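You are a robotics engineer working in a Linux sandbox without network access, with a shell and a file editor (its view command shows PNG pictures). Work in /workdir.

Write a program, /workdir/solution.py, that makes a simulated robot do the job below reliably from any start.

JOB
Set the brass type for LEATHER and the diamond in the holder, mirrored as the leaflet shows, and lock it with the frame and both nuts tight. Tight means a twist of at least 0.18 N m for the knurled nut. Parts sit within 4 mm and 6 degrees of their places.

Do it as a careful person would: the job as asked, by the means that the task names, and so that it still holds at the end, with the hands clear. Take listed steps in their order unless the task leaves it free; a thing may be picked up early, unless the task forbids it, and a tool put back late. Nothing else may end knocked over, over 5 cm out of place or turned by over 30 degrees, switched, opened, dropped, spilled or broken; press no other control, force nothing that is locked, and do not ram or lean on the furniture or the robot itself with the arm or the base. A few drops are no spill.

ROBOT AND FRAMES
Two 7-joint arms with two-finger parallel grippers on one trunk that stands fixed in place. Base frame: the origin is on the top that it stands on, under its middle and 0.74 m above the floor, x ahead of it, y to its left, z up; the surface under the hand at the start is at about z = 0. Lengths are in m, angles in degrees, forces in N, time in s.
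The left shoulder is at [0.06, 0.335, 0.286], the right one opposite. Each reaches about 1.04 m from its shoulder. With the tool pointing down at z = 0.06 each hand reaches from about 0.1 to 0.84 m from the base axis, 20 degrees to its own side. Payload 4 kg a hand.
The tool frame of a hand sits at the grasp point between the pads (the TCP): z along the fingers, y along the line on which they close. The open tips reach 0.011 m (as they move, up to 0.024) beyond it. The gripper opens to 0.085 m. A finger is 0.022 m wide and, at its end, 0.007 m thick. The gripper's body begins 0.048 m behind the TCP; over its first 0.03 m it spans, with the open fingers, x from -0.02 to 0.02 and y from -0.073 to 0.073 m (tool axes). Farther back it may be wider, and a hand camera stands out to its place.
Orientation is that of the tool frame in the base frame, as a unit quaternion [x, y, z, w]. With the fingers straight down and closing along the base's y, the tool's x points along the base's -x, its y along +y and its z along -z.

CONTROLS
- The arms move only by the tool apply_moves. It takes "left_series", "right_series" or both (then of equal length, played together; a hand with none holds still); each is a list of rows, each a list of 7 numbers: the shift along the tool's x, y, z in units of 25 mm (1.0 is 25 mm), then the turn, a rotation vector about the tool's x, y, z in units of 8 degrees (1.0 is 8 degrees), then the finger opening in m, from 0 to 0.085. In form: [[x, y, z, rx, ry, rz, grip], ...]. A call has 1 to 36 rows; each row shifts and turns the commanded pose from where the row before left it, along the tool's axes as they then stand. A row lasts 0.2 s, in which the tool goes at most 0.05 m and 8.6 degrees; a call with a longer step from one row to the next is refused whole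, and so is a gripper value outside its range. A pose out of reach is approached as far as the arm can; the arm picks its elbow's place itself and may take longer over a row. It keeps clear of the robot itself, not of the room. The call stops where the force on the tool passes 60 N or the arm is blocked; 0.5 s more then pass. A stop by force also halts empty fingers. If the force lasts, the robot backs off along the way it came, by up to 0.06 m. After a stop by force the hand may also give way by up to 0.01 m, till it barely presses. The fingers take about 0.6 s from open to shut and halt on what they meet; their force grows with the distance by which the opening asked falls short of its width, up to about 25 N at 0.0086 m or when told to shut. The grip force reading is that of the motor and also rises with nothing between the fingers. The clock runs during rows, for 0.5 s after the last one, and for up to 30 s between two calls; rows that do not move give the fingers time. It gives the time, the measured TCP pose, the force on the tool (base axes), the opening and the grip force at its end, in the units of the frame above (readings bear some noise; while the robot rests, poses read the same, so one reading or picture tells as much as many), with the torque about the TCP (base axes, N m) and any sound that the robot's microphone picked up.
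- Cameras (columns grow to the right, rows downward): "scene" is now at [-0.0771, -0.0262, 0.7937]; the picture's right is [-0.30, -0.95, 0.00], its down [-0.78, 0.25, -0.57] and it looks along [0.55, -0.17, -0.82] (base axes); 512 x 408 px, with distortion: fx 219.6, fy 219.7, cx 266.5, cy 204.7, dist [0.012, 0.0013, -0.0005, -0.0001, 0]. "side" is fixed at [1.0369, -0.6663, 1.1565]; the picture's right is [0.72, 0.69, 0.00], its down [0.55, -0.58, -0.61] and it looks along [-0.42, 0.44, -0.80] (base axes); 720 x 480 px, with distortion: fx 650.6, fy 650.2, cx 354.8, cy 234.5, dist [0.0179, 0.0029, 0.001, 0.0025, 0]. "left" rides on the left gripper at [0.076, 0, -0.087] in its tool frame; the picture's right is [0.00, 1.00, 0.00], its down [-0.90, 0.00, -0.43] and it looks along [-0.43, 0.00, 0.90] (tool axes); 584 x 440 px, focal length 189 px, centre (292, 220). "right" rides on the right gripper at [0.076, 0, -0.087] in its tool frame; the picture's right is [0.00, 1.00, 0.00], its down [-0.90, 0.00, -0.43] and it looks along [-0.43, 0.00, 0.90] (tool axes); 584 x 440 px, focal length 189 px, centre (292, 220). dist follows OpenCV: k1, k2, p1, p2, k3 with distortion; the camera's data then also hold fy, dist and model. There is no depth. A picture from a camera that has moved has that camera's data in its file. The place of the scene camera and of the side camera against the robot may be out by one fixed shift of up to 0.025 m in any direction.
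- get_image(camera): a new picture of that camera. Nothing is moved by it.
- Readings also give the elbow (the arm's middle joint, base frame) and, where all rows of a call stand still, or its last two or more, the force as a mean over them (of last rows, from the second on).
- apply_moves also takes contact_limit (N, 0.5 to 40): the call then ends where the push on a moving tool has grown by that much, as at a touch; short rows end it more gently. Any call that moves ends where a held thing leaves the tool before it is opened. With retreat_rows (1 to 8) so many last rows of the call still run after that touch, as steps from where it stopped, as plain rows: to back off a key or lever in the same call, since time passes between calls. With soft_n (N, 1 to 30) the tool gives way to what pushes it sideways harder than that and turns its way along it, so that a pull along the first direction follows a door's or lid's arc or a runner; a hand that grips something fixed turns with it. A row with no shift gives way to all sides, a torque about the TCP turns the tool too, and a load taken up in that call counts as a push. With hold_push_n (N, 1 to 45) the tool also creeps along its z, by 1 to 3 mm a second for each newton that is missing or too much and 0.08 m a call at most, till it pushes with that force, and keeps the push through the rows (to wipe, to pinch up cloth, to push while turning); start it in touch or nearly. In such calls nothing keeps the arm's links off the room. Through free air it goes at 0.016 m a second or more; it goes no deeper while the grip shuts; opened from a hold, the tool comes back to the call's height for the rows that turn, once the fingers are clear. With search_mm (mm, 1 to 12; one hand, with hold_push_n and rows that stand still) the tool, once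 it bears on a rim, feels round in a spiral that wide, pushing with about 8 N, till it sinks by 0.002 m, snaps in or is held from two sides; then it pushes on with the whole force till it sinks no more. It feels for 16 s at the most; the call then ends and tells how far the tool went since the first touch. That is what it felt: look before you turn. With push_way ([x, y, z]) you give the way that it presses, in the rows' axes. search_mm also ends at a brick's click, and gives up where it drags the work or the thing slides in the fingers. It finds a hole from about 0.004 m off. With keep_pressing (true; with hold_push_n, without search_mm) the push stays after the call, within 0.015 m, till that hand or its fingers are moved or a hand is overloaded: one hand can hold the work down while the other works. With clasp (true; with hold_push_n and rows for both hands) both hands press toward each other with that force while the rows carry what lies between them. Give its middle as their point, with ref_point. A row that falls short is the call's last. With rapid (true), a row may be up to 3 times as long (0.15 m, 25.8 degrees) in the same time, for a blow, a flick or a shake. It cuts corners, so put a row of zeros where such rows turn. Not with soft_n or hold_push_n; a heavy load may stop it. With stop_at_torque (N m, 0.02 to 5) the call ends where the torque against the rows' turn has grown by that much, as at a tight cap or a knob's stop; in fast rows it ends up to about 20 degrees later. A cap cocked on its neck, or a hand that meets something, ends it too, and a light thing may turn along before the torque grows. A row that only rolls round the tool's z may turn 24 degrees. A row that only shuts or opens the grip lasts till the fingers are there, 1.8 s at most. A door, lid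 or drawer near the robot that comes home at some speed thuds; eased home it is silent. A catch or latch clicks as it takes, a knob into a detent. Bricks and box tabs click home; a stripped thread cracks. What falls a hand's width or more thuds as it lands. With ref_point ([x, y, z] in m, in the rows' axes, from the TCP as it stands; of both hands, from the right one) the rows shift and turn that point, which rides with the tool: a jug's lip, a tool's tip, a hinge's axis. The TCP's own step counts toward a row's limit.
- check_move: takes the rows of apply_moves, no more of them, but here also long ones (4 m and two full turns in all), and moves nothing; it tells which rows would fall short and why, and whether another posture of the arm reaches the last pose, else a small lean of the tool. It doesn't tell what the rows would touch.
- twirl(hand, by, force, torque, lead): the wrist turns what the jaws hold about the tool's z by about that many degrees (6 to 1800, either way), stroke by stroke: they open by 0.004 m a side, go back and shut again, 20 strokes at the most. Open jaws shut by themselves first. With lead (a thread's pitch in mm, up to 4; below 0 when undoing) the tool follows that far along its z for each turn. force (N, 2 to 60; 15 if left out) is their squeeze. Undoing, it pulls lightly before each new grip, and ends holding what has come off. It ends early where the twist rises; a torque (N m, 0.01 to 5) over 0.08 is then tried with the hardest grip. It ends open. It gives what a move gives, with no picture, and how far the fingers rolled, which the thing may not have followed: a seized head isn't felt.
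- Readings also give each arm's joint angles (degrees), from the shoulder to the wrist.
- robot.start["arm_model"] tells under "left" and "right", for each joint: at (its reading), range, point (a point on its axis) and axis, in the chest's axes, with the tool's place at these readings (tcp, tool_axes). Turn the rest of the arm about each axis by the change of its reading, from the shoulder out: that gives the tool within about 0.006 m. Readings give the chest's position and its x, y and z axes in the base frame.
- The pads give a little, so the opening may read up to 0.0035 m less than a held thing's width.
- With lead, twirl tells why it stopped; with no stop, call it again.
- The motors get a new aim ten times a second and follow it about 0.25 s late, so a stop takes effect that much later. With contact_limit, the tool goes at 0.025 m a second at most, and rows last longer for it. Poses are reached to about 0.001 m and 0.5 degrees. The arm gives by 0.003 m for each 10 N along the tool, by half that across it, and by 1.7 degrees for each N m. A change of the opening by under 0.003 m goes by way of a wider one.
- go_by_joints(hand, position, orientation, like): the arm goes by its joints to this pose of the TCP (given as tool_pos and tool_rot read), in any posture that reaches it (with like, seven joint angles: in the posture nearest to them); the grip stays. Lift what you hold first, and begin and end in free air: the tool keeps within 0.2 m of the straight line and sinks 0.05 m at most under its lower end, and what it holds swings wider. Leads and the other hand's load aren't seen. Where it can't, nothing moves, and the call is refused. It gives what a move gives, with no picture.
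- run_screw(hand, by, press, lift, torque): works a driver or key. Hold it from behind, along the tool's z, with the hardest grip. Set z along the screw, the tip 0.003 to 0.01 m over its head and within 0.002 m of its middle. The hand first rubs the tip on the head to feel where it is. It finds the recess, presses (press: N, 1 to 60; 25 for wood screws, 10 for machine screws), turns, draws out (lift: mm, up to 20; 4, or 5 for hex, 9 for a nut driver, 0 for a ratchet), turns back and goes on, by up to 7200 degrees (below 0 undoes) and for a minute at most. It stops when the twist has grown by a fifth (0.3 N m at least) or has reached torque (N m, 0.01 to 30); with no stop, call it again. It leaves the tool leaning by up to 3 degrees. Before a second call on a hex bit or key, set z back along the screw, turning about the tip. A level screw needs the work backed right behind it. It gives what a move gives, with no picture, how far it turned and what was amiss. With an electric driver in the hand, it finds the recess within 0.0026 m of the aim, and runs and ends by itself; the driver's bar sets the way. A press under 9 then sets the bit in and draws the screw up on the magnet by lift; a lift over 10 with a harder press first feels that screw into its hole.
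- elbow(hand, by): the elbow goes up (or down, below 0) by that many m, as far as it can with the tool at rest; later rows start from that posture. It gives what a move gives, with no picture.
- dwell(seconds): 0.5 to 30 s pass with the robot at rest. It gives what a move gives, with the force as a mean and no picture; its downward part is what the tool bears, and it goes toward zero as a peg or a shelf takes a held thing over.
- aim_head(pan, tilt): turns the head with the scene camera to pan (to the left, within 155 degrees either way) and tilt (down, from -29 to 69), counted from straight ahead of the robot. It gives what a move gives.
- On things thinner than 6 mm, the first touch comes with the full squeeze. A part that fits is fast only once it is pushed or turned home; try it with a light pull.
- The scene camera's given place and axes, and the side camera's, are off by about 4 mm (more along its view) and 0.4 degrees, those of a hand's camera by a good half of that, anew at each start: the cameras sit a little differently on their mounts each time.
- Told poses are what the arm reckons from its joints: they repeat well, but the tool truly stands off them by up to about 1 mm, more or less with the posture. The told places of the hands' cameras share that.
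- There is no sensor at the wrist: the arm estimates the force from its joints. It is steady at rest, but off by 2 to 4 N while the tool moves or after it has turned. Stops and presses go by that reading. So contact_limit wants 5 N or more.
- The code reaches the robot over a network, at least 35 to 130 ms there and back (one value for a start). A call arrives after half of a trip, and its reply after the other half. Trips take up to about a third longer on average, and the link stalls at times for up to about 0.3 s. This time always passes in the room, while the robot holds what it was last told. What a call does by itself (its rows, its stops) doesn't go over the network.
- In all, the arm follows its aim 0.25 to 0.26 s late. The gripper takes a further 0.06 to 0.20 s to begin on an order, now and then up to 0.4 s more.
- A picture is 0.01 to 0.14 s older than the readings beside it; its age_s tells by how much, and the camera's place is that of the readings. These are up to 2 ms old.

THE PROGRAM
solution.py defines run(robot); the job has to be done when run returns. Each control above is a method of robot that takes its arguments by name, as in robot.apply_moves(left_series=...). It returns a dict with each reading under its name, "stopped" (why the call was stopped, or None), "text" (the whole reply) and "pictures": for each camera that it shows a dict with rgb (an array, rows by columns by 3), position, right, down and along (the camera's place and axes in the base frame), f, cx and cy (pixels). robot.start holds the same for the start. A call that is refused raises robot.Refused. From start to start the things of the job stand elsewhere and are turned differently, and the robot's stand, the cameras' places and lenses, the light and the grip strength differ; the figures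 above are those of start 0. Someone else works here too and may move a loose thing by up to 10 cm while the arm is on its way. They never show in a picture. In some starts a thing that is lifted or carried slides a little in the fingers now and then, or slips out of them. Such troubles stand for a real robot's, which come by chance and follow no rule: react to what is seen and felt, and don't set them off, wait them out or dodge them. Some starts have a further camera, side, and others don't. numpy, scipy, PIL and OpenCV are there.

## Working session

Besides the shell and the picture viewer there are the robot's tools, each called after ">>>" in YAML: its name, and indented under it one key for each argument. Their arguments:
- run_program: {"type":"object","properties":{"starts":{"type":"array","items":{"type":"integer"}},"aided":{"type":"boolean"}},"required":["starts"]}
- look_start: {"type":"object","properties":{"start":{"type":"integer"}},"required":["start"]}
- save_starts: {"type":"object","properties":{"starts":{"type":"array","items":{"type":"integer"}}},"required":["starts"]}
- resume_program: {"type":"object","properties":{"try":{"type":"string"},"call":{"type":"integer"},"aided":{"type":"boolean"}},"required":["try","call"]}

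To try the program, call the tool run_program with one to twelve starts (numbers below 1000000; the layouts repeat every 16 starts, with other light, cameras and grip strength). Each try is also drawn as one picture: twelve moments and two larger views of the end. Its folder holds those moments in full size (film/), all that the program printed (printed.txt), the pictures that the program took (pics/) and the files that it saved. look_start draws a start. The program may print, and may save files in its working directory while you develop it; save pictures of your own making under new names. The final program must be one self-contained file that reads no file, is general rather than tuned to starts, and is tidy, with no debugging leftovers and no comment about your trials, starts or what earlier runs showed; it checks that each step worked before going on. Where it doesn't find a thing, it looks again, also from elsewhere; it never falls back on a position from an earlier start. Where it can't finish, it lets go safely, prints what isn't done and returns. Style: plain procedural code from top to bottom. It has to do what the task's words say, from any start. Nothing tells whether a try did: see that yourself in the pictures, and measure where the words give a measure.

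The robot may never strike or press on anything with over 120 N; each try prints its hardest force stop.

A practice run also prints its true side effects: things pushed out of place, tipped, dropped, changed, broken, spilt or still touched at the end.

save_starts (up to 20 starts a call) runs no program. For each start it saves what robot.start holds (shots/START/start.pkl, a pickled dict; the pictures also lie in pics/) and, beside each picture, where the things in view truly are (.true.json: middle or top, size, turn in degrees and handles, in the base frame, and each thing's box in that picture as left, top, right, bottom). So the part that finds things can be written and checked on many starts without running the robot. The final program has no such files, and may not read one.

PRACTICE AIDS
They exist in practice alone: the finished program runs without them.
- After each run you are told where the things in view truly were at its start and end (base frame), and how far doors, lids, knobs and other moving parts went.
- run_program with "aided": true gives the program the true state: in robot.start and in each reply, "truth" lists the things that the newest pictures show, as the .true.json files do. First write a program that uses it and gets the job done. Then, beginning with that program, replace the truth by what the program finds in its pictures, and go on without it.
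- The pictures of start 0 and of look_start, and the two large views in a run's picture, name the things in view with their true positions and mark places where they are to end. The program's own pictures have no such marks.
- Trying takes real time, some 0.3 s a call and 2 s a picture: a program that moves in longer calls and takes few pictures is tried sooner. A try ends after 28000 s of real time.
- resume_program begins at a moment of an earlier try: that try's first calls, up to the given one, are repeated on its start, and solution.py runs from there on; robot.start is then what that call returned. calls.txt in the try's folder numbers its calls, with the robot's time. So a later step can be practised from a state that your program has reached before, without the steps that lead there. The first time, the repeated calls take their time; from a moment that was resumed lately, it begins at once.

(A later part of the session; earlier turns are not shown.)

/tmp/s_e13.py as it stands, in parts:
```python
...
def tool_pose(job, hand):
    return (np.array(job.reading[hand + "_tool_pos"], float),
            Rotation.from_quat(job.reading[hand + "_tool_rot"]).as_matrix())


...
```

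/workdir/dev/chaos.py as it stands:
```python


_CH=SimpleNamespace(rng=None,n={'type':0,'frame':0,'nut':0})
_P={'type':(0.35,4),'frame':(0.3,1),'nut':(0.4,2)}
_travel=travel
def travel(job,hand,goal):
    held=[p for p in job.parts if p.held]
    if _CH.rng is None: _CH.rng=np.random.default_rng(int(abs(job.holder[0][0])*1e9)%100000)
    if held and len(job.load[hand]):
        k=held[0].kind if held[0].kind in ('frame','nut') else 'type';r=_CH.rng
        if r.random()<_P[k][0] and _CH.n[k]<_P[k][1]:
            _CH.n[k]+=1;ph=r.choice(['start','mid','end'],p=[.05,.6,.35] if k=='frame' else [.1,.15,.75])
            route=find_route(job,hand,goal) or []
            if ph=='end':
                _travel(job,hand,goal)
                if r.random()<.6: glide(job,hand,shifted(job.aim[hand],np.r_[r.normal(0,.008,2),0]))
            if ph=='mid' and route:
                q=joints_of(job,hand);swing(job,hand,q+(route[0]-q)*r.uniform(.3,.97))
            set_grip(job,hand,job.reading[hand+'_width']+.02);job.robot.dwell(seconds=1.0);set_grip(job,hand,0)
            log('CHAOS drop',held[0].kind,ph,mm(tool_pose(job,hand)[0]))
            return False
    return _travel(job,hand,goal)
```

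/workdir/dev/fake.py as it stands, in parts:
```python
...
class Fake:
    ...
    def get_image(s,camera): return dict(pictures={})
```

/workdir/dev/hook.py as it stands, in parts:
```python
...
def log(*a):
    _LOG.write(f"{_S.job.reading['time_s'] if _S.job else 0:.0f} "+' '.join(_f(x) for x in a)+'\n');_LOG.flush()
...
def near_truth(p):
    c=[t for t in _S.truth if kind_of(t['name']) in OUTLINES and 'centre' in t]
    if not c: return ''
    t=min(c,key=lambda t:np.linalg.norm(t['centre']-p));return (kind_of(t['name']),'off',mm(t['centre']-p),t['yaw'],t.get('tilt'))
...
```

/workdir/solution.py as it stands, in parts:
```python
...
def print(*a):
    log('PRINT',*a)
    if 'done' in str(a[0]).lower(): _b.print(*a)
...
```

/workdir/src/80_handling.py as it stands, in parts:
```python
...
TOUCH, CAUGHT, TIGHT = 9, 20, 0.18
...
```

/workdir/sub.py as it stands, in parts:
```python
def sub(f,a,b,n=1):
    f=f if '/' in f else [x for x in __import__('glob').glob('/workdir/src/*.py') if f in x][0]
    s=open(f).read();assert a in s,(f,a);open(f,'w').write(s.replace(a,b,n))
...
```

```bash
cd /workdir; for s in $(seq 135 140); do echo "== $s"; grep -A7 "CHAOS" runs/034_start$s/log.txt | cut -c1-150 | grep -v fit_frame; grep -E " TW " runs/034_start$s/log.txt | grep -v "rolled 720" | sed -E 's/^[0-9]+ TW //; s/rolled //; s/ w [0-9.]+//; s/720 0.18/A/; s/60 0.18/a/; s/90 0.36/B/; s/tool /t/; s/nut /n/; s/STOP/S/' | tr '\n' '|' | sed 's/start/\nstart/g; s/|turned/\n   turned/g'; echo; done
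```

```text
== 135
657 CHAOS frame lost, width 0.0186
658 PRINT The frame slipped out of the fingers.
662 insert FAILED [-0.1 -0.1 55]
662 LOOK AGAIN frame [570 -51 87.6]
684 find_frame 438 (([500 -42.2 34.5] 0.182 0.018 (frame off [0.8 -0.8 0.5] 0 0))) cpu 1.9
684 BRING FAILED
684 check_line 9

start t39.9 n-51 strength 21.3|A 12 S t9.99 n-65|B 90 - t-79.9 n-71|A 2 S t-89.1 n-71|B 90 - t-119 n-72|end 2
   turned t-124 n-72|a 51 S t-119 n-72|B 90 - t-149 n-73
   turned t-107 n-73|a 2 S t-119 n-73|B 90 - t-149 n-73
   turned t-106 n-73|a 12 S t-122 n-74|B 90 - t-151 n-74
   turned t-121 n-74|a 32 S t-153 n-74|B 90 - t-123 n-75
   turned t-124 n-75|a 1 S t-125 n-75|B 89 - t-92.8 n-75|
start t-30.4 n-135 strength 21.9|A 2 S t-43.8 n-149|B 90 - t-134 n-155|A 2 S t-141 n-155|B 90 - t-171 n-156|end 2
   turned t-179 n-156|a 17 S t159 n-156|B 90 - t-171 n-156
   turned t-169 n-156|a 1 S t-172 n-156|B 90 - t158 n-157
   turned t-161 n-157|a 2 S t-173 n-157|B 90 - t158 n-157
   turned t-163 n-157|a 11 S t-174 n-158|B 90 - t156 n-158
   turned t178 n-158|a 18 S t157 n-158|B 90 - t-173 n-158|
== 136
657 CHAOS frame lost, width 0.0187
658 PRINT The frame slipped out of the fingers.
662 insert FAILED [0 -0.4 55.1]
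662 LOOK AGAIN frame [442 -300 87.5]
679 find_frame 413 (([396 -242 34.5] 135 0.0315 (frame off [-0.6 -0.4 0.5] -45 0))) cpu 1.98
679 BRING FAILED
679 check_line 9

start t25 n132 strength 37.9|A 2 S t-169 n116|B 2 S t-170 n114|A 0 S t-171 n114|B 1 S t-172 n113|end 2
   turned t-158 n113|a 11 S t-177 n107|B 2 S t-124 n105
   turned t-163 n105|a 17 S t-179 n105|B 1 S t-123 n105
   turned t-170 n105|a 2 S t-170 n106|B 10 S t176 n105
   turned t-180 n105|a 0 S t-135 n105|B 1 S t-152 n105
   turned t-172 n105|a 2 S t-173 n111|B 62 S t-123 n104|
start t-14.8 n-178 strength 37.8|A 2 S t-27 n168|B 1 S t-39.8 n155|A 1 S t-40.7 n154|B 1 S t-44.5 n153|end 2
   turned t-51.7 n153|a 16 S t-73.5 n153|B 90 - t-164 n152
   turned t-55.9 n152|a 17 S t-74.2 n152|B 1 S t-76.1 n151
   turned t-48.6 n151|a 0 S t-48 n151|B 58 S t-78.2 n150
   turned t-49 n150|a 1 S t-49 n150|B 90 - t-139 n149
   turned t-33.2 n149|a 1 S t-34.8 n150|B 11 S t-50.4 n149|
== 137
605 CHAOS frame lost, width 0.0192
606 PRINT The frame slipped out of the fingers.
610 insert FAILED [0.4 0.2 54.2]
610 LOOK AGAIN frame [571 -45.3 86.5]
633 find_frame 385 (([502 -41.6 34.5] -0.533 0.0225 (frame off [-1.2 -0.4 0.5] 0 0))) cpu 2
633 BRING FAILED
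633 check_line 9

start t100 n-32 strength 29.2|A 1 S t-90.6 n-46|B 2 S t-104 n-57|A 1 S t-104 n-57|B 60 S t-109 n-58|end 2
   turned t-101 n-58|a 2 S t-103 n-58|B 78 S t-105 n-59
   turned t-108 n-59|a 56 S t-167 n-60|B 60 S t-121 n-61
   turned t-101 n-61|a 2 S t-106 n-61|B 2 S t-109 n-61
   turned t-106 n-61|a 0 S t-107 n-61|B 90 - t-136 n-62
   turned t-114 n-62|a 1 S t-114 n-62|B 90 - t-166 n-63|
start t30.1 n-119 strength 29.6|A 2 S t18.1 n-133|B 90 - t-86.1 n-145|A 2 S t-88.1 n-145|B 73 S t-103 n-146|end 2
   turned t-112 n-146|a 0 S t-112 n-146|B 90 - t-142 n-147
   turned t-112 n-147|a 0 S t-111 n-147|B 90 - t-155 n-148
   turned t-88.5 n-148|a 1 S t-91.6 n-148|B 11 S t-106 n-148
   turned t-90.2 n-148|a 2 S t-102 n-148|B 90 - t-140 n-149
   turned t-113 n-149|a 1 S t-114 n-149|B 21 S t-136 n-149|
== 138
542 CHAOS frame lost, width 0.0189
542 PRINT The frame slipped out of the fingers.
546 insert FAILED [-0.4 0.1 55.8]
546 LOOK AGAIN frame [364 193 88]
563 find_frame 347 (([397 242 34.5] 44.6 0.018 (frame off [-1.6 -1.1 0.5] 45 0))) cpu 2.03
563 BRING FAILED
563 check_line 9

start t-5.16 n-146 strength 35.5|A 11 S t-29 n-164|B 1 S t-38.4 n-174|A 1 S t-41.1 n-176|B 1 S t-42.7 n-176|end 2
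   turned t-42.1 n-176|a 1 S t-43.8 n-176|B 0 S t-43.8 n-177
   turned t-54.5 n-177|a 0 S t-56.2 n-176|B 15 S t-71 n-176
   turned t-40.1 n-176|a 0 S t-40.9 n-176|B 1 S t-45.5 n-177
   turned t-47.9 n-177|a 21 S t-74.6 n-177|B 90 - t-165 n-178
   turned t-53.1 n-178|a 1 S t-54 n-178|B 16 S t-74.3 n-178|
start t64.8 n-8 strength 35.9|A 2 S t52.5 n-23|B 2 S t38.4 n-36|A 1 S t36.8 n-38|B 1 S t34 n-38|end 2
   turned t47.8 n-38|a 1 S t43.9 n-32|B 1 S t37.7 n-37
   turned t30.3 n-37|a 21 S t5.73 n-38|B 1 S t4.36 n-38
   turned t39.4 n-38|a 2 S t37.7 n-38|B 61 S t-28.7 n-39
   turned t40 n-39|a 1 S t36.6 n-38|B 2 S t32.6 n-39
   turned t23.5 n-39|a 11 S t4.7 n-39|B 90 - t-86.8 n-40|
== 139
712 CHAOS frame lost, width 0.0187
713 PRINT The frame slipped out of the fingers.
716 insert FAILED [-0.5 0.5 56]
716 LOOK AGAIN frame [569 -33.1 87.9]
738 find_frame 460 (([500 -43 34.5] -0.0554 0.036 (frame off [0.2 0 0.5] 0 0))) cpu 1.77
738 BRING FAILED
738 check_line 9

start t-50.1 n-132 strength 25.5|A 11 S t-72.8 n-148|B 90 - t-163 n-155|A 2 S t-172 n-156|B 90 - t159 n-156|end 2
   turned t146 n-156|a 15 S t128 n-156|B 90 - t158 n-157
   turned t161 n-157|a 2 S t158 n-157|B 90 - t128 n-157
   turned t156 n-157|a 1 S t155 n-157|B 90 - t124 n-158
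   turned t171 n-158|a 11 S t155 n-158|B 90 - t125 n-158
   turned t165 n-158|a 2 S t155 n-158|B 90 - t125 n-159|
start t19.9 n-174 strength 25.8|A 2 S t7.57 n172|B 90 - t-82.3 n166|A 2 S t-90.9 n166|B 90 - t-120 n165|end 2
   turned t-134 n165|a 2 S t-91.8 n165|B 90 - t-121 n164
   turned t-121 n164|a 2 S t-122 n164|B 90 - t-152 n164
   turned t-129 n164|a 2 S t-92.5 n163|B 90 - t-122 n163
   turned t-122 n163|a 2 S t-123 n163|B 90 - t-153 n162
   turned t-113 n162|a 2 S t-124 n162|B 90 - t-154 n162|
== 140
566 CHAOS frame lost, width 0.0187
567 PRINT The frame slipped out of the fingers.
571 insert FAILED [-0.1 -0.2 56.2]
571 LOOK AGAIN frame [568 -42.1 88.5]
592 find_frame 389 (([500 -42 34.5] -0.127 0.00901 (frame off [0 0 0.5] 0 0))) cpu 2.06
592 BRING FAILED
592 check_line 9

start t30 n-167 strength 19.7|A 12 S t12.1 n176|B 90 - t-78.2 n172|A 2 S t-85.7 n171|B 90 - t-176 n171|end 2
   turned t-179 n171|a 52 S t-116 n170|B 90 - t-146 n170
   turned t-165 n170|a 2 S t-119 n169|B 90 - t-149 n169
   turned t176 n169|a 18 S t-148 n169|B 90 - t-118 n168
   turned t170 n168|a 8 S t-118 n168|B 90 - t-148 n168
   turned t-175 n168|a 2 S t-118 n168|B 90 - t-148 n168|
start t29.9 n-87 strength 19.6|A 21 S t0.456 n-105|B 90 - t-89.2 n-106|A 2 S t-91.6 n-106|B 90 - t-122 n-107|end 2
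   turned t-126 n-107|a 19 S t-154 n-107|B 90 - t-124 n-108
   turned t-110 n-108|a 2 S t-124 n-108|B 90 - t-154 n-108
   turned t-125 n-108|a 1 S t-126 n-109|B 90 - t-155 n-109
   turned t-113 n-109|a 1 S t-126 n-109|B 90 - t-155 n-110
   turned t-134 n-110|a 2 S t-97.4 n-110|B 90 - t-127 n-110|
```

```bash
cd /workdir; ls -d runs/02[5-9]*; for d in runs/02[5-9]*; do echo "== $d"; (cat $d/log.txt 2>/dev/null || cat $d/printed.txt) | cut -c1-170 | head -48; done | head -230
```

```text
runs/025_start86
runs/026_start80
runs/027_start80
runs/028_start80
runs/029_start86
== runs/025_start86
(-29.0, 0.051)
{'by': 640, 'lead': 1, 'torque': 0.2} 640.0 5  (53.0, 0.049) 768 [0.32, -0.1673, 0.0734] -80.1
{'by': 8, 'torque': 0.08} 8.0 1  (45.0, 0.049) 773 [0.3201, -0.1673, 0.0734] -85.7
{'by': 8, 'torque': 0.08} 8.0 1  (37.0, 0.049) 778 [0.3203, -0.1673, 0.0734] -91.3
{'by': 8, 'torque': 0.08} 8.0 1  (30.0, 0.049) 783 [0.3206, -0.1673, 0.0744] -97.4
{'by': 8, 'torque': 0.08} 8.0 1  (21.0, 0.049) 787 [0.3206, -0.1673, 0.0744] -103.8
{'by': 8, 'torque': 0.08} 8.0 1  (14.0, 0.049) 792 [0.3207, -0.1673, 0.0744] -109.8
{'by': 8, 'torque': 0.08} 8.0 1  (6.0, 0.049) 797 [0.3207, -0.1673, 0.0744] -115.8
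{'by': 8, 'torque': 0.08} 8.0 1  (-2.0, 0.049) 802 [0.3208, -0.1675, 0.0744] -121.1
{'by': 8, 'torque': 0.08} 8.0 1  (-10.0, 0.049) 807 [0.3198, -0.1674, 0.0743] -127.9
{'by': 8, 'torque': 0.08} 8.0 1  (-16.0, 0.049) 812 [0.3206, -0.1677, 0.0743] -133.5
{'by': 8, 'torque': 0.08} 8.0 1  (-24.0, 0.049) 817 [0.3207, -0.1676, 0.0743] -139.9
{'by': 8, 'torque': 0.08} 0.0 2 the twist at the wrist rose to the torque asked for (-33.0, 0.049) 828 [0.3206, -0.1677, 0.0741] -146.6
{'by': 35, 'torque': 0.08} 1.0 2 the twist at the wrist rose to the torque asked for (-34.0, 0.049) 840 [0.3207, -0.1676, 0.074] -148.4
{'by': 35, 'torque': 0.12} 2.0 2 the twist at the wrist rose to the torque asked for (-37.0, 0.049) 857 [0.3204, -0.1678, 0.0737] -150.7
{'by': 35, 'torque': 0.12} 2.0 2 the twist at the wrist rose to the torque asked for (-39.0, 0.049) 875 [0.3202, -0.1678, 0.0737] -152.7
{'by': 35, 'torque': 0.16} 11.0 2 the twist at the wrist rose to the torque asked for (-46.0, 0.048) 892 [0.3201, -0.1678, 0.0735] -159.8
{'by': 35, 'torque': 0.16} 2.0 2 the twist at the wrist rose to the torque asked for (-51.0, 0.048) 909 [0.3202, -0.1679, 0.0735] -129.8
{'by': 35, 'torque': 0.2} 18.0 2 the twist at the wrist rose to the torque asked for (-58.0, 0.048) 922 [0.3206, -0.1677, 0.0734] -145.8
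{'by': 35, 'torque': 0.2} 1.0 2 the twist at the wrist rose to the torque asked for (-59.0, 0.048) 934 [0.3212, -0.1674, 0.0734] -146.4
{'by': 35, 'torque': 0.25} 0.0 2 the twist at the wrist rose to the torque asked for (-61.0, 0.048) 945 [0.3219, -0.1673, 0.0734] -148.0
{'by': 35, 'torque': 0.25} 0.0 2 the twist at the wrist rose to the torque asked for (-62.0, 0.048) 957 [0.3224, -0.1673, 0.0732] -149.0
{'by': 35, 'torque': 0.3} 1.0 2 the twist at the wrist rose to the torque asked for (-63.0, 0.048) 968 [0.3224, -0.1673, 0.0731] -150.5
{'by': 35, 'torque': 0.3} 1.0 2 the twist at the wrist rose to the torque asked for (-63.0, 0.048) 980 [0.3223, -0.1671, 0.0731] -151.1
{'by': 35, 'torque': 0.35} 31.0 4 the twist at the wrist rose to the torque asked for (-64.0, 0.048) 1008 [0.3222, -0.1661, 0.0729] -129.5
{'by': 35, 'torque': 0.4} 35.0 2  (-65.0, 0.048) 1020 [0.323, -0.1677, 0.0728] -155.8
{'by': 120, 'torque': 0.45, 'force': 60} 120.0 4  (-66.0, 0.048) 1054 [0.3215, -0.1677, 0.0738] -153.0
{'by': 120, 'torque': 0.45, 'force': 60} 120.0 2  (-67.0, 0.048) 1079 [0.3211, -0.1678, 0.0742] -151.2
{'by': 120, 'torque': 0.45, 'force': 60} 1.0 2 the twist at the wrist rose to the torque asked for (-68.0, 0.048) 1092 [0.3213, -0.1676, 0.0743] -157.1
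== runs/026_start80
(-5.0, 0.05)
{'by': 640, 'lead': 1, 'torque': 0.2} 640.0 5  (75.0, 0.049) 776 [0.3938, -0.0421, 0.0762] -83.6
{'by': 8, 'torque': 0.08} 8.0 1  (67.0, 0.049) 781 [0.3938, -0.042, 0.0762] -89.8
{'by': 8, 'torque': 0.08} 8.0 1  (59.0, 0.049) 786 [0.3939, -0.0419, 0.0762] -96.2
{'by': 8, 'torque': 0.08} 8.0 1  (52.0, 0.049) 791 [0.3939, -0.0419, 0.0762] -102.3
{'by': 8, 'torque': 0.08} 8.0 1  (43.0, 0.049) 796 [0.394, -0.042, 0.0761] -108.2
{'by': 8, 'torque': 0.08} 8.0 1  (36.0, 0.049) 801 [0.3941, -0.042, 0.0761] -114.4
{'by': 8, 'torque': 0.08} 8.0 1  (27.0, 0.049) 806 [0.3941, -0.042, 0.0761] -121.2
{'by': 8, 'torque': 0.08} 8.0 1  (19.0, 0.049) 811 [0.3941, -0.042, 0.0761] -127.3
{'by': 8, 'torque': 0.08} 8.0 1  (11.0, 0.049) 816 [0.3942, -0.0419, 0.076] -133.7
{'by': 8, 'torque': 0.08} 8.0 1  (3.0, 0.049) 820 [0.3942, -0.042, 0.076] -140.4
{'by': 8, 'torque': 0.08} 1.0 2 the twist at the wrist rose to the torque asked for (1.0, 0.049) 832 [0.3942, -0.042, 0.0759] -141.9
{'by': 35, 'torque': 0.08} 2.0 2 the twist at the wrist rose to the torque asked for (-1.0, 0.049) 843 [0.394, -0.0416, 0.0752] -143.2
{'by': 35, 'torque': 0.12} 2.0 2 the twist at the wrist rose to the torque asked for (-6.0, 0.049) 855 [0.3939, -0.0417, 0.0752] -147.4
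{'by': 35, 'torque': 0.12} 2.0 2 the twist at the wrist rose to the torque asked for (-10.0, 0.048) 872 [0.3941, -0.0415, 0.075] -150.2
{'by': 35, 'torque': 0.16} 2.0 2 the twist at the wrist rose to the torque asked for (-13.0, 0.048) 889 [0.3945, -0.0414, 0.0749] -152.6
{'by': 35, 'torque': 0.16} 2.0 2 the twist at the wrist rose to the torque asked for (-14.0, 0.048) 906 [0.3949, -0.0416, 0.0752] -155.3
{'by': 35, 'torque': 0.2} 16.0 2 the twist at the wrist rose to the torque asked for (-14.0, 0.048) 925 [0.3946, -0.0415, 0.0753] -132.4
{'by': 35, 'torque': 0.2} 35.0 1  (-15.0, 0.048) 932 [0.3944, -0.0417, 0.0755] -160.4
{'by': 35, 'torque': 0.25} 35.0 1  (-15.0, 0.048) 944 [0.3944, -0.0419, 0.0755] -152.4
{'by': 35, 'torque': 0.25} 35.0 3  (-16.0, 0.048) 971 [0.3942, -0.0411, 0.0756] -129.3
{'by': 35, 'torque': 0.3} 35.0 1  (-16.0, 0.048) 976 [0.3943, -0.0416, 0.0759] -160.0
{'by': 35, 'torque': 0.3} 35.0 2  (-16.0, 0.048) 996 [0.394, -0.0418, 0.0756] -139.7
{'by': 35, 'torque': 0.35} 35.0 1  (-16.0, 0.048) 1003 [0.3939, -0.0417, 0.0759] -170.4
{'by': 35, 'torque': 0.4} 35.0 1  (-17.0, 0.048) 1016 [0.3937, -0.0422, 0.0764] -149.1
{'by': 120, 'torque': 0.45, 'force': 60} 120.0 2  (-17.0, 0.048) 1035 [0.3941, -0.0419, 0.0769] -149.8
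{'by': 120, 'torque': 0.45, 'force': 60} 120.0 2  (-17.0, 0.048) 1052 [0.3944, -0.0415, 0.0773] -150.1
{'by': 120, 'torque': 0.45, 'force': 60} 120.0 2  (-18.0, 0.048) 1070 [0.3944, -0.0412, 0.0773] -150.4
== runs/027_start80
{'by': 720, 'lead': 1, 'torque': 0.2} 720.0  -5.0 0.0752 -147.8
{'by': 720, 'lead': 1, 'torque': 0.2} 2.0 the twist -14.0 0.075 -15.8
{'by': 720, 'lead': 1, 'torque': 0.2} 212.0 the twist -15.0 0.0752 -40.1
{'by': 30, 'torque': 0.4} 30.0  -16.0 0.0753 -63.0
touch  row 6 (right hand): the force on the tool changed 836 [0.3944, -0.0418, 0.0839] -27.2 0.0176 [1.9, -0.2, -0.1] 0.11
press  838 [0.3942, -0.0416, 0.0838] -27.3 0.0184 [-3.0, -5.2, 21.2] 0.1
roll  841 [0.3975, -0.0404, 0.0839] -50.6 0.0188 [0.5, -3.0, 21.8] 0.33
free  843 [0.3941, -0.0416, 0.0936] -49.8 0.0396 [0.9, 1.3, -0.5] 0.06
F 20 yaw -16.0
touch  row 5 (right hand): the force on the tool changed 847 [0.3947, -0.0416, 0.0839] -26.7 0.0176 [-0.9, -0.3, 0.9] -0.01
press  848 [0.3945, -0.0415, 0.0837] -26.9 0.0188 [-6.5, -6.4, 29.4] -0.14
roll  852 [0.3978, -0.04, 0.0837] -50.5 0.0188 [-0.1, -4.1, 30.4] 0.18
free  854 [0.3975, -0.0404, 0.0838] -50.3 0.0396 [0.1, -0.4, -2.4] 0.0
F 30 yaw -16.0
touch  row 6 (right hand): the force on the tool changed 857 [0.3974, -0.0401, 0.084] -33.4 0.0176 [0.9, -1.0, -0.2] -0.01
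press  859 [0.3964, -0.0392, 0.0834] -33.2 0.02 [-5.8, -7.8, 36.7] 0.03
roll  863 [0.4028, -0.0386, 0.0834] -58.1 0.0196 [2.5, -6.1, 39.8] 0.18
free  865 [0.4015, -0.038, 0.084] -57.3 0.0396 [1.7, -1.5, 0.0] 0.09
F 40 yaw -16.0
touch  row 6 (right hand): the force on the tool changed 869 [0.4018, -0.038, 0.0842] -37.8 0.0176 [0.1, -1.6, 0.7] 0.13
press  870 [0.3999, -0.0364, 0.083] -37.4 0.0212 [-6.8, -7.5, 37.0] 0.12
roll  874 [0.4065, -0.0368, 0.0829] -64.0 0.0196 [-0.2, -6.9, 43.9] 0.13
free  876 [0.4049, -0.0379, 0.0842] -63.1 0.0396 [-0.2, 0.3, -1.5] 0.18
F 45 yaw -16.0
== runs/028_start80
0 12.0 -65.8 0.0256 [0.0, 0.0, -0.02, -0.01, -0.02, -0.03] -0.013 -0.07 0.012 diff 0.057
1 9.0 -68.1 0.0256 [-0.01, -0.01, -0.03, -0.01, -0.02, 0.0] -0.013 -0.03 0.013 diff 0.017
2 6.0 -70.4 0.0256 [0.04, 0.03, 0.03, 0.03, 0.01, 0.01] 0.025 -0.1 0.015 diff 0.125
3 3.0 -72.7 0.0256 [0.01, -0.01, -0.03, -0.03, -0.03, -0.04] -0.022 -0.077 0.007 diff 0.055
4 0.0 -75.0 0.0256 [0.04, 0.0, 0.0, -0.02, 0.0, 0.0] 0.003 -0.017 0.011 diff 0.02
5 -3.0 -77.2 0.0256 [0.02, -0.05, -0.06, -0.06, -0.06, -0.06] -0.045 -0.105 0.015 diff 0.06
6 -6.0 -79.3 0.0256 [-0.1, -0.11, -0.13, -0.14, -0.14, -0.14] -0.127 -0.183 0.009 diff 0.057
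7 -8.0 -81.4 0.0256 [0.13, 0.08, 0.04, 0.0, 0.03, 0.02] 0.05 -0.04 0.018 diff 0.09
8 -9.0 -83.7 0.026 [0.11, 0.07, 0.05, 0.03, 0.07, 0.04] 0.062 0.012 0.017 diff 0.05
9 -9.0 -86.0 0.026 [0.09, 0.04, 0.07, 0.02, 0.03, 0.01] 0.043 -0.112 0.015 diff 0.155
10 -10.0 -88.3 0.026 [-0.02, -0.07, -0.04, -0.06, -0.02, -0.04] -0.042 -0.05 0.019 diff 0.008
11 -10.0 -90.6 0.026 [0.02, 0.04, 0.01, -0.01, -0.03, -0.05] -0.003 -0.057 0.014 diff 0.053
12 -10.0 -92.9 0.0256 [-0.13, -0.14, -0.16, -0.18, -0.19, -0.15] -0.158 -0.14 0.012 diff -0.018
13 -10.0 -95.1 0.0256 [-0.04, -0.08, -0.12, -0.11, -0.12, -0.12] -0.098 -0.038 0.018 diff -0.06
14 -10.0 -97.3 0.0252 [-0.04, -0.01, 0.0, -0.06, -0.09, -0.1] -0.05 -0.107 0.011 diff 0.057
15 -10.0 -99.3 0.0252 [0.07, 0.01, -0.03, -0.02, 0.0, -0.02] 0.002 -0.113 0.023 diff 0.115
16 -12.0 -101.7 0.0252 [0.1, 0.01, -0.02, -0.06, -0.02, 0.04] 0.008 -0.018 0.012 diff 0.027
17 -14.0 -103.7 0.0252 [0.11, 0.07, 0.0, -0.03, -0.05, -0.08] 0.003 -0.127 0.015 diff 0.13
18 -15.0 -106.2 0.0256 [0.04, -0.05, -0.06, -0.09, -0.09, -0.06] -0.052 -0.122 0.013 diff 0.07
19 -15.0 -108.4 0.0256 [0.07, 0.04, 0.02, -0.06, -0.04, -0.07] -0.007 -0.103 0.021 diff 0.097
20 -15.0 -110.8 0.026 [-0.03, -0.06, -0.13, -0.08, -0.1, -0.16] -0.093 -0.165 0.008 diff 0.072
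21 -15.0 -113.2 0.026 [-0.01, -0.06, -0.04, -0.05, -0.06, -0.03] -0.042 -0.065 0.013 diff 0.023
pull -1 0.0783 [-9.8, -9.7, -9.6, -9.4] [1.3, 1.4, 1.2, 1.2]
pull 1 0.0718 [10.6, 10.7, 10.6, 10.5] [0.4, 0.3, 0.2, 0.4]
pull -1 0.0792 [-10.7, -10.9, -10.8, -10.8] [0.7, 0.7, 0.8, 0.7]
pull 1 0.0719 [10.6, 10.6, 10.6, 10.6] [0.7, 0.8, 0.6, 0.5]
== runs/029_start86
0 -10.0 -57.1 0.0252 [-0.24, -0.25, -0.26, -0.25, -0.27, -0.25] -0.253 -0.263 0.005 diff 0.01
1 -14.0 -59.2 0.0252 [-0.24, -0.27, -0.23, -0.23, -0.25, -0.25] -0.245 -0.267 0.015 diff 0.022
2 -17.0 -60.9 0.0252 [-0.32, -0.32, -0.32, -0.32, -0.32, -0.33] -0.322 -0.328 0.007 diff 0.007
3 -20.0 -63.2 0.0252 [-0.27, -0.28, -0.28, -0.29, -0.27, -0.28] -0.278 -0.275 0.005 diff -0.003
4 -23.0 -64.8 0.0252 [-0.33, -0.34, -0.33, -0.34, -0.32, -0.32] -0.33 -0.32 0.006 diff -0.01
5 -26.0 -67.0 0.0252 [-0.36, -0.37, -0.37, -0.37, -0.36, -0.37] -0.367 -0.368 0.009 diff 0.002
6 -29.0 -69.0 0.0252 [-0.23, -0.25, -0.25, -0.26, -0.26, -0.26] -0.252 -0.282 0.009 diff 0.03
7 -32.0 -71.1 0.0252 [-0.2, -0.19, -0.2, -0.2, -0.2, -0.19] -0.197 -0.243 0.005 diff 0.047
8 -35.0 -73.4 0.0252 [-0.17, -0.2, -0.23, -0.25, -0.25, -0.26] -0.227 -0.305 0.005 diff 0.078
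9 -38.0 -75.5 0.0252 [-0.17, -0.28, -0.28, -0.27, -0.28, -0.33] -0.268 -0.297 0.014 diff 0.028
10 -41.0 -77.3 0.0252 [-0.19, -0.29, -0.29, -0.34, -0.41, -0.32] -0.307 -0.323 0.005 diff 0.017
11 -44.0 -79.5 0.0252 [-0.12, -0.17, -0.25, -0.23, -0.31, -0.25] -0.222 -0.307 0.009 diff 0.085
12 -47.0 -81.3 0.0252 [-0.1, -0.16, -0.21, -0.19, -0.32, -0.45] -0.238 -0.355 0.021 diff 0.117
13 -50.0 -83.7 0.0252 [-0.1, -0.14, -0.24, -0.23, -0.25, -0.23] -0.198 -0.37 0.006 diff 0.172
14 -52.0 -86.0 0.0252 [-0.13, -0.21, -0.29, -0.31, -0.35, -0.34] -0.272 -0.412 0.016 diff 0.14
15 -55.0 -87.4 0.0252 [-0.14, -0.18, -0.23, -0.24, -0.28, -0.32] -0.232 -0.328 0.007 diff 0.097
16 -57.0 -89.4 0.0252 [-0.02, -0.23, -0.31, -0.33, -0.25, -0.21] -0.225 -0.447 0.017 diff 0.222
17 -59.0 -91.8 0.0252 [0.07, -0.07, -0.1, -0.11, -0.12, -0.08] -0.068 -0.412 0.007 diff 0.343
18 -61.0 -94.0 0.0256 [0.13, -0.04, -0.18, -0.26, -0.39, -0.38] -0.187 -0.445 0.005 diff 0.258
19 -63.0 -95.7 0.0256 [0.0, 0.05, -0.22, -0.56, -0.38, -0.1] -0.202 -0.49 0.008 diff 0.288
20 -63.0 -97.9 0.0256 [-0.08, -0.41, -0.36, -0.39, -0.53, -0.25] -0.337 -0.452 0.007 diff 0.115
21 -64.0 -100.0 0.026 [-0.19, -0.28, -0.34, -0.52, -0.21, -0.4] -0.323 -0.437 0.007 diff 0.113
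pull -1 0.074 [-23.4, -23.1, -23.8, -23.3] [-1.4, -1.6, -1.5, -1.2]
pull 1 0.0744 [21.2, 21.5, 21.5, 21.0] [-1.3, -1.2, -1.1, -1.0]
pull -1 0.0741 [-25.3, -25.4, -24.6, -24.9] [-0.7, -0.7, -0.7, -0.8]
pull 1 0.0736 [21.9, 21.9, 21.2, 20.8] [-1.8, -1.7, -1.9, -1.9]
```

```bash
cd /workdir; for s in 80 86; do grep -nE "sighted.* nut|twirl|tighten|insert" runs/024_start$s/log.txt | tail -24 | cut -c1-150; echo; done; ls dev/*.py; tail -5 runs/034_start136/calls.txt; grep -n twirl runs/034_start136/calls.txt | head -8;  grep -n twirl runs/034_start140/calls.txt | head -8
```

```text
57:458 insert ok [0.2 0.4 0.2]
62:484 insert ok [0 0 -0.4]
77:532 insert ok [0.8 -0.5 2.9]
80:551 sighted 334 nut  [0 0.5 0 0 0 0] 0.017 (nut off [0.2 -1.4 0.5] 6 0)
85:594 sighted 361 nut  [0 0.2 0 0 0 0] 0.0392 (nut off [0.6 0.2 0.5] 4 0)
87:613 insert ok [0.5 0.6 6.3]
88:613 twirl 720 0.2 720 None
89:662 twirl 720 0.2 720 None
90:720 twirl 720 0.2 720 None
91:778 twirl 720 0.2 2 the twist at the wrist rose to the torqu
92:799 twirl 720 0.2 30 the twist at the wrist rose to the torqu
93:812 twirl 30 0.4 30 None
94:818 tighten (nut off [1.4 -0.4 -2.5] -15 0)
96:830 sighted 389 nut  [-0.5 -2 0 0 0 0] 0.0834 (nut off [0.5 2 0.5] 111 0)
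98:848 insert ok [0.7 0.9 6.3]
99:848 twirl 720 0.2 720 None
100:907 twirl 720 0.2 720 None
101:966 twirl 720 0.2 720 None
102:1025 twirl 720 0.2 2 the twist at the wrist rose to the torqu
103:1036 twirl 720 0.2 2 the twist at the wrist rose to the torqu
104:1048 twirl 30 0.4 30 None
105:1054 tighten (nut off [0.2 1 0] 78 0)
106:1068 twirl 60 0.18 1 the twist at the wrist rose to the torqu
108:1088 twirl 60 0.18 60 None

62:529 insert ok [-0.5 1.1 0]
77:580 insert ok [-0.6 0.7 2.8]
80:586 sighted 337 nut  [0.4 -0.3 0 0 0 0] 0.0612 (nut off [-1.3 0.7 0.5] -73 0)
82:605 insert ok [0.3 0.5 6.6]
83:605 twirl 720 0.2 720 None
84:654 twirl 720 0.2 720 None
85:712 twirl 720 0.2 720 None
86:770 twirl 720 0.2 11 the twist at the wrist rose to the torqu
87:782 twirl 720 0.2 1 the twist at the wrist rose to the torqu
88:803 twirl 30 0.4 11 the twist at the wrist rose to the torqu
89:815 twirl 30 0.4 1 the twist at the wrist rose to the torqu
90:826 tighten (nut off [-1.3 -0.1 -1.9] -63 0)
92:832 sighted 364 nut  [-0.1 0 0 0 0 0] 0.0666 (nut off [-0.8 1.1 0.5] 137 0)
94:851 insert ok [-0.1 0.4 6.6]
95:851 twirl 720 0.2 720 None
96:900 twirl 720 0.2 720 None
97:958 twirl 720 0.2 720 None
98:1016 twirl 720 0.2 2 the twist at the wrist rose to the torqu
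99:1037 twirl 720 0.2 1 the twist at the wrist rose to the torqu
100:1049 twirl 30 0.4 1 the twist at the wrist rose to the torqu
101:1061 twirl 30 0.4 1 the twist at the wrist rose to the torqu
102:1072 tighten (nut off [0.5 -0.3 -1.6] 128 0)
103:1080 twirl 60 0.18 1 the twist at the wrist rose to the torqu
105:1099 twirl 60 0.18 1 the twist at the wrist rose to the torqu

dev/_t.py
dev/chaos.py
dev/col.py
dev/e1.py
dev/e10.py
dev/e11.py
dev/e12.py
dev/e13.py
dev/e14.py
dev/e15.py
dev/e16.py
dev/e2.py
dev/e3.py
dev/e4.py
dev/e5.py
dev/e6.py
dev/e7.py
dev/e8.py
dev/e9.py
dev/env.py
dev/fake.py
dev/hook.py
dev/kin0.py
dev/lib0.py
dev/log0.py
dev/meas_holder.py
dev/mm.py
dev/mont.py
dev/r0.py
dev/r1.py
dev/recs.py
dev/solution_032.py
dev/t1.py
dev/t2.py
dev/t3.py
dev/t4.py
dev/t5.py
dev/t_fake.py
dev/t_fr.py
dev/t_fr0.py
dev/t_rec.py
dev/t_room.py
dev/twist.py
dev/verify.py
dev/vis0.py
dev/x0.py
541 1501.9 s get_image
542 1503.2 s apply_moves
543 1504.4 s apply_moves
544 1506.7 s go_by_joints
545 1508.9 s go_by_joints
432:432 756.2 s twirl
434:434 814.0 s twirl
436:436 872.3 s twirl
438:438 884.7 s twirl
440:440 896.2 s twirl
442:442 907.7 s twirl
444:444 919.2 s twirl
448:448 932.1 s twirl
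408:408 668.5 s twirl
410:410 726.8 s twirl
412:412 784.9 s twirl
414:414 805.9 s twirl
416:416 814.6 s twirl
418:418 826.2 s twirl
420:420 834.9 s twirl
424:424 871.0 s twirl
```

```bash
cd /workdir
cat > dev/e17.py <<'E'
import numpy as np
EXTRA=dict(force=60)
def run(robot):
    s=robot.start
    hand=min(('left','right'),key=lambda h:s[h+'_tool_pos'][2]);p=np.array(s[hand+'_tool_pos'])
    def yaw():
        t=[t for t in robot.get_image(camera=hand)['truth'] if t['name']=='knurled nut']
        return min(t,key=lambda t:np.linalg.norm(t['centre']-p))['yaw']
    def tw(**k):
        r=robot.twirl(hand=hand,**k)
        print(k,r['fingers rolled'],'STOP' if r['stopped'] else '-',yaw(),round(r['time_s']),r[hand+'_tool_pos'],[l for l in r['text'].split('\n') if 'sound' in l or 'heard' in l or 'crack' in l])
    print(yaw(),p)
    for i in range(3):
        tw(by=360,torque=.45,**EXTRA);tw(by=720,lead=1,torque=.18)
E
cp dev/e17.py solution.py; for s in 136 140; do grep " TW " runs/034_start$s/log.txt | head -5; done; grep -h "hand\b" runs/034_start136/log.txt | head -2
```

```text
707 TW start tool 25 nut 132 strength 37.9
756 TW 720 0.18 rolled 720 - tool -155 nut 130
814 TW 720 0.18 rolled 720 - tool -155 nut 130
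872 TW 720 0.18 rolled 720 - tool -155 nut 130
885 TW 720 0.18 rolled 2 STOP tool -169 nut 116
620 TW start tool 30 nut -167 strength 19.7
668 TW 720 0.18 rolled 720 - tool -150 nut -165
727 TW 720 0.18 rolled 720 - tool -150 nut -165
785 TW 720 0.18 rolled 720 - tool -151 nut -165
806 TW 720 0.18 rolled 12 STOP tool 12.1 nut 176
```

>>> resume_program:
  try: "034_start136"
  call: 438
  aided: true

```text
start 136: the program ran to its end; ended at 1064 s after 13 calls; force stops 0; side effects: none; picture: runs/035_start136/film.png
truly, at the start (base frame, m): letter l type middle [0.028, -0.183, 0.012], turned 43.0 degrees; letter e type middle [0.257, 0.114, 0.012], turned -46.0 degrees; letter a type middle [0.137, -0.245, 0.012], turned 175.0 degrees; letter t type middle [0.391, -0.104, 0.012], turned 96.0 degrees; letter h type middle [0.096, -0.17, 0.012], turned -75.0 degrees; letter e type middle [0.328, -0.071, 0.012], turned -1.0 degrees; letter r type middle [0.141, 0.121, 0.012], turned -118.0 degrees; diamond type middle [0.202, -0.219, 0.012], turned -76.0 degrees; locking frame middle [0.574, -0.467, 0.024], turned 66.0 degrees; knurled nut middle [0.678, -0.262, 0.012], turned 145.0 degrees; knurled nut middle [0.718, -0.446, 0.021], turned 31.0 degrees; leaflet middle [0.534, 0.032, 0.133], turned -58.0 degrees; frame rest middle [0.611, -0.483, 0.011], turned -24.0 degrees; type board middle [0.204, -0.008, 0.005], turned -45.0 degrees
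truly, at the end (base frame, m): letter l type middle [0.439, -0.286, 0.036], turned -45.0 degrees; letter e type middle [0.428, -0.275, 0.036], turned -45.0 degrees; letter a type middle [0.415, -0.262, 0.036], turned -45.0 degrees; letter t type middle [0.402, -0.249, 0.036], turned -45.0 degrees; letter h type middle [0.389, -0.236, 0.036], turned -45.0 degrees; letter e type middle [0.377, -0.224, 0.036], turned -45.0 degrees; letter r type middle [0.363, -0.21, 0.036], turned -43.0 degrees; diamond type middle [0.35, -0.197, 0.036], turned -45.0 degrees; locking frame middle [0.395, -0.242, 0.035], turned -45.0 degrees; knurled nut middle [0.678, -0.262, 0.012], turned 145.0 degrees; knurled nut middle [0.32, -0.168, 0.048], turned 100.0 degrees; type board middle [0.204, -0.008, 0.005], turned -45.0 degrees; letter n type middle [0.141, -0.034, 0.021], turned -47.0 degrees; letter f type middle [0.148, 0.047, 0.021], turned -40.0 degrees; leaflet middle [0.534, 0.032, 0.133], turned -58.0 degrees; frame rest middle [0.611, -0.483, 0.011], turned -24.0 degrees
116.0 [ 0.32   -0.1679  0.0746]
{'by': 360, 'torque': 0.45, 'force': 60} 360.0 - 102.0 954 [0.321, -0.1677, 0.0759] []
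{'by': 720, 'lead': 1, 'torque': 0.18} 2.0 STOP 102.0 966 [0.3214, -0.1678, 0.0758] []
{'by': 360, 'torque': 0.45, 'force': 60} 1.0 STOP 102.0 979 [0.3211, -0.1678, 0.0757] []
{'by': 720, 'lead': 1, 'torque': 0.18} 0.0 STOP 102.0 990 [0.3212, -0.1677, 0.0757] []
{'by': 360, 'torque': 0.45, 'force': 60} 322.0 - 100.0 1052 [0.3206, -0.1673, 0.0746] []
{'by': 720, 'lead': 1, 'torque': 0.18} 0.0 STOP 100.0 1064 [0.3204, -0.1673, 0.0745] []
```

>>> resume_program:
  try: "034_start140"
  call: 414
  aided: true

```text
start 140: the program ran to its end; ended at 948 s after 13 calls; force stops 0; side effects: none; picture: runs/036_start140/film.png
truly, at the start (base frame, m): letter l type middle [0.208, 0.036, 0.021], turned -49.0 degrees; letter e type middle [0.464, -0.126, 0.012], turned -57.0 degrees; letter a type middle [0.486, 0.071, 0.012], turned 35.0 degrees; letter t type middle [0.435, 0.091, 0.012], turned 107.0 degrees; letter h type middle [0.387, 0.079, 0.012], turned -11.0 degrees; letter e type middle [0.194, 0.237, 0.012], turned 179.0 degrees; letter r type middle [0.402, -0.153, 0.012], turned 60.0 degrees; diamond type middle [0.085, -0.232, 0.012], turned -83.0 degrees; locking frame middle [0.796, -0.039, 0.024], turned 64.0 degrees; knurled nut middle [0.629, 0.073, 0.012], turned 111.0 degrees; knurled nut middle [0.939, -0.028, 0.021], turned -129.0 degrees; leaflet middle [0.584, 0.267, 0.133], turned 2.0 degrees; type board middle [0.187, -0.03, 0.005], turned 1.0 degrees; letter n type middle [0.162, -0.092, 0.021], turned -1.0 degrees
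truly, at the end (base frame, m): letter l type middle [0.562, -0.042, 0.036], turned 0.0 degrees; letter e type middle [0.474, -0.042, 0.036], turned 0.0 degrees; letter a type middle [0.529, -0.042, 0.036], turned 0.0 degrees; letter t type middle [0.51, -0.042, 0.036], turned 0.0 degrees; letter h type middle [0.492, -0.042, 0.036], turned 0.0 degrees; letter e type middle [0.547, -0.042, 0.036], turned 0.0 degrees; letter r type middle [0.455, -0.042, 0.036], turned 0.0 degrees; diamond type middle [0.438, -0.042, 0.036], turned 180.0 degrees; locking frame middle [0.5, -0.043, 0.035], turned 0.0 degrees; knurled nut middle [0.395, -0.042, 0.048], turned 168.0 degrees; knurled nut middle [0.939, -0.028, 0.021], turned -129.0 degrees; type board middle [0.187, -0.03, 0.005], turned 1.0 degrees; letter n type middle [0.162, -0.092, 0.021], turned -1.0 degrees; letter f type middle [0.109, -0.031, 0.021], turned 6.0 degrees; leaflet middle [0.584, 0.267, 0.133], turned 2.0 degrees; frame rest middle [0.832, -0.056, 0.011], turned -26.0 degrees
174.0 [ 0.3946 -0.0421  0.0753]
{'by': 360, 'torque': 0.45, 'force': 60} 360.0 - 171.0 834 [0.3946, -0.0421, 0.0769] []
{'by': 720, 'lead': 1, 'torque': 0.18} 2.0 STOP 171.0 854 [0.3945, -0.0422, 0.0769] []
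{'by': 360, 'torque': 0.45, 'force': 60} 360.0 - 169.0 890 [0.3954, -0.0423, 0.0786] []
{'by': 720, 'lead': 1, 'torque': 0.18} 1.0 STOP 169.0 901 [0.3955, -0.0423, 0.0786] []
{'by': 360, 'torque': 0.45, 'force': 60} 360.0 - 168.0 937 [0.3948, -0.0424, 0.0793] []
{'by': 720, 'lead': 1, 'torque': 0.18} 1.0 STOP 168.0 948 [0.3944, -0.0424, 0.0792] []
```

```bash
cd /workdir; python3 - <<'E'
from sub import sub,cut
sub('80_','''job.robot.twirl(hand=hand, by=90, torque=2 * TIGHT)''','''job.robot.twirl(hand=hand, by=360, force=60, torque=2.5 * TIGHT)''')
sub('80_','''    After each such stop the pads twist it harder, over several ribs of its knurl if they slip.
''','''    Pads that shut on the knurl may turn the nut back a little and preload the wrist, so after each such stop they
    twist it much harder, for a whole turn over its ribs if they slip.
''')
E
cat > dev/twist2.py <<'E'


def _nut_yaw(job,hand):
    job.robot.get_image(camera=hand);t=near_truth(tool_pose(job,hand)[0]-0.024*Z)
    return t[3] if t else np.nan
_tighten=tighten
def tighten(job,hand):
    a=_nut_yaw(job,hand);s=job.reading[hand+'_finger_force'];r=_tighten(job,hand)
    log('DELTA',round((a-_nut_yaw(job,hand)+180)%360-180),'strength',s,r)
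    return r
E
awk 'length>120' src/*.py; grep -n "def tighten" -A18 src/80_handling.py; ./build.sh dev/hook.py dev/chaos.py dev/twist2.py
```

```text
172:def tighten(job, hand):
173-    """Run the nut in the hand down its stud; True once it has gone down and twice withstood the twist that is asked.
174-
175-    Pads that shut on the knurl may turn the nut back a little and preload the wrist, so after each such stop they
176-    twist it much harder, for a whole turn over its ribs if they slip.
177-    """
178-    rolled = stops = 0
179-    for _ in range(8):
180-        take_reading(job, hand, job.robot.twirl(hand=hand, by=720, lead=1, torque=TIGHT), None)
181-        rolled += job.reading["fingers rolled"]
182-        stops = stops + 1 if "torque asked" in (job.reading["stopped"] or "") and rolled > LEAST_ROLL else 0
183-        if stops:
184-            take_reading(job, hand, job.robot.twirl(hand=hand, by=360, force=60, torque=2.5 * TIGHT), None)
185-        if stops == 2 or rolled > MOST_ROLL:
186-            break
187-    return stops == 2
188-
189-
190-def leave_in_seat(job, hand, part, grasp, pose):
1871 solution.py
```

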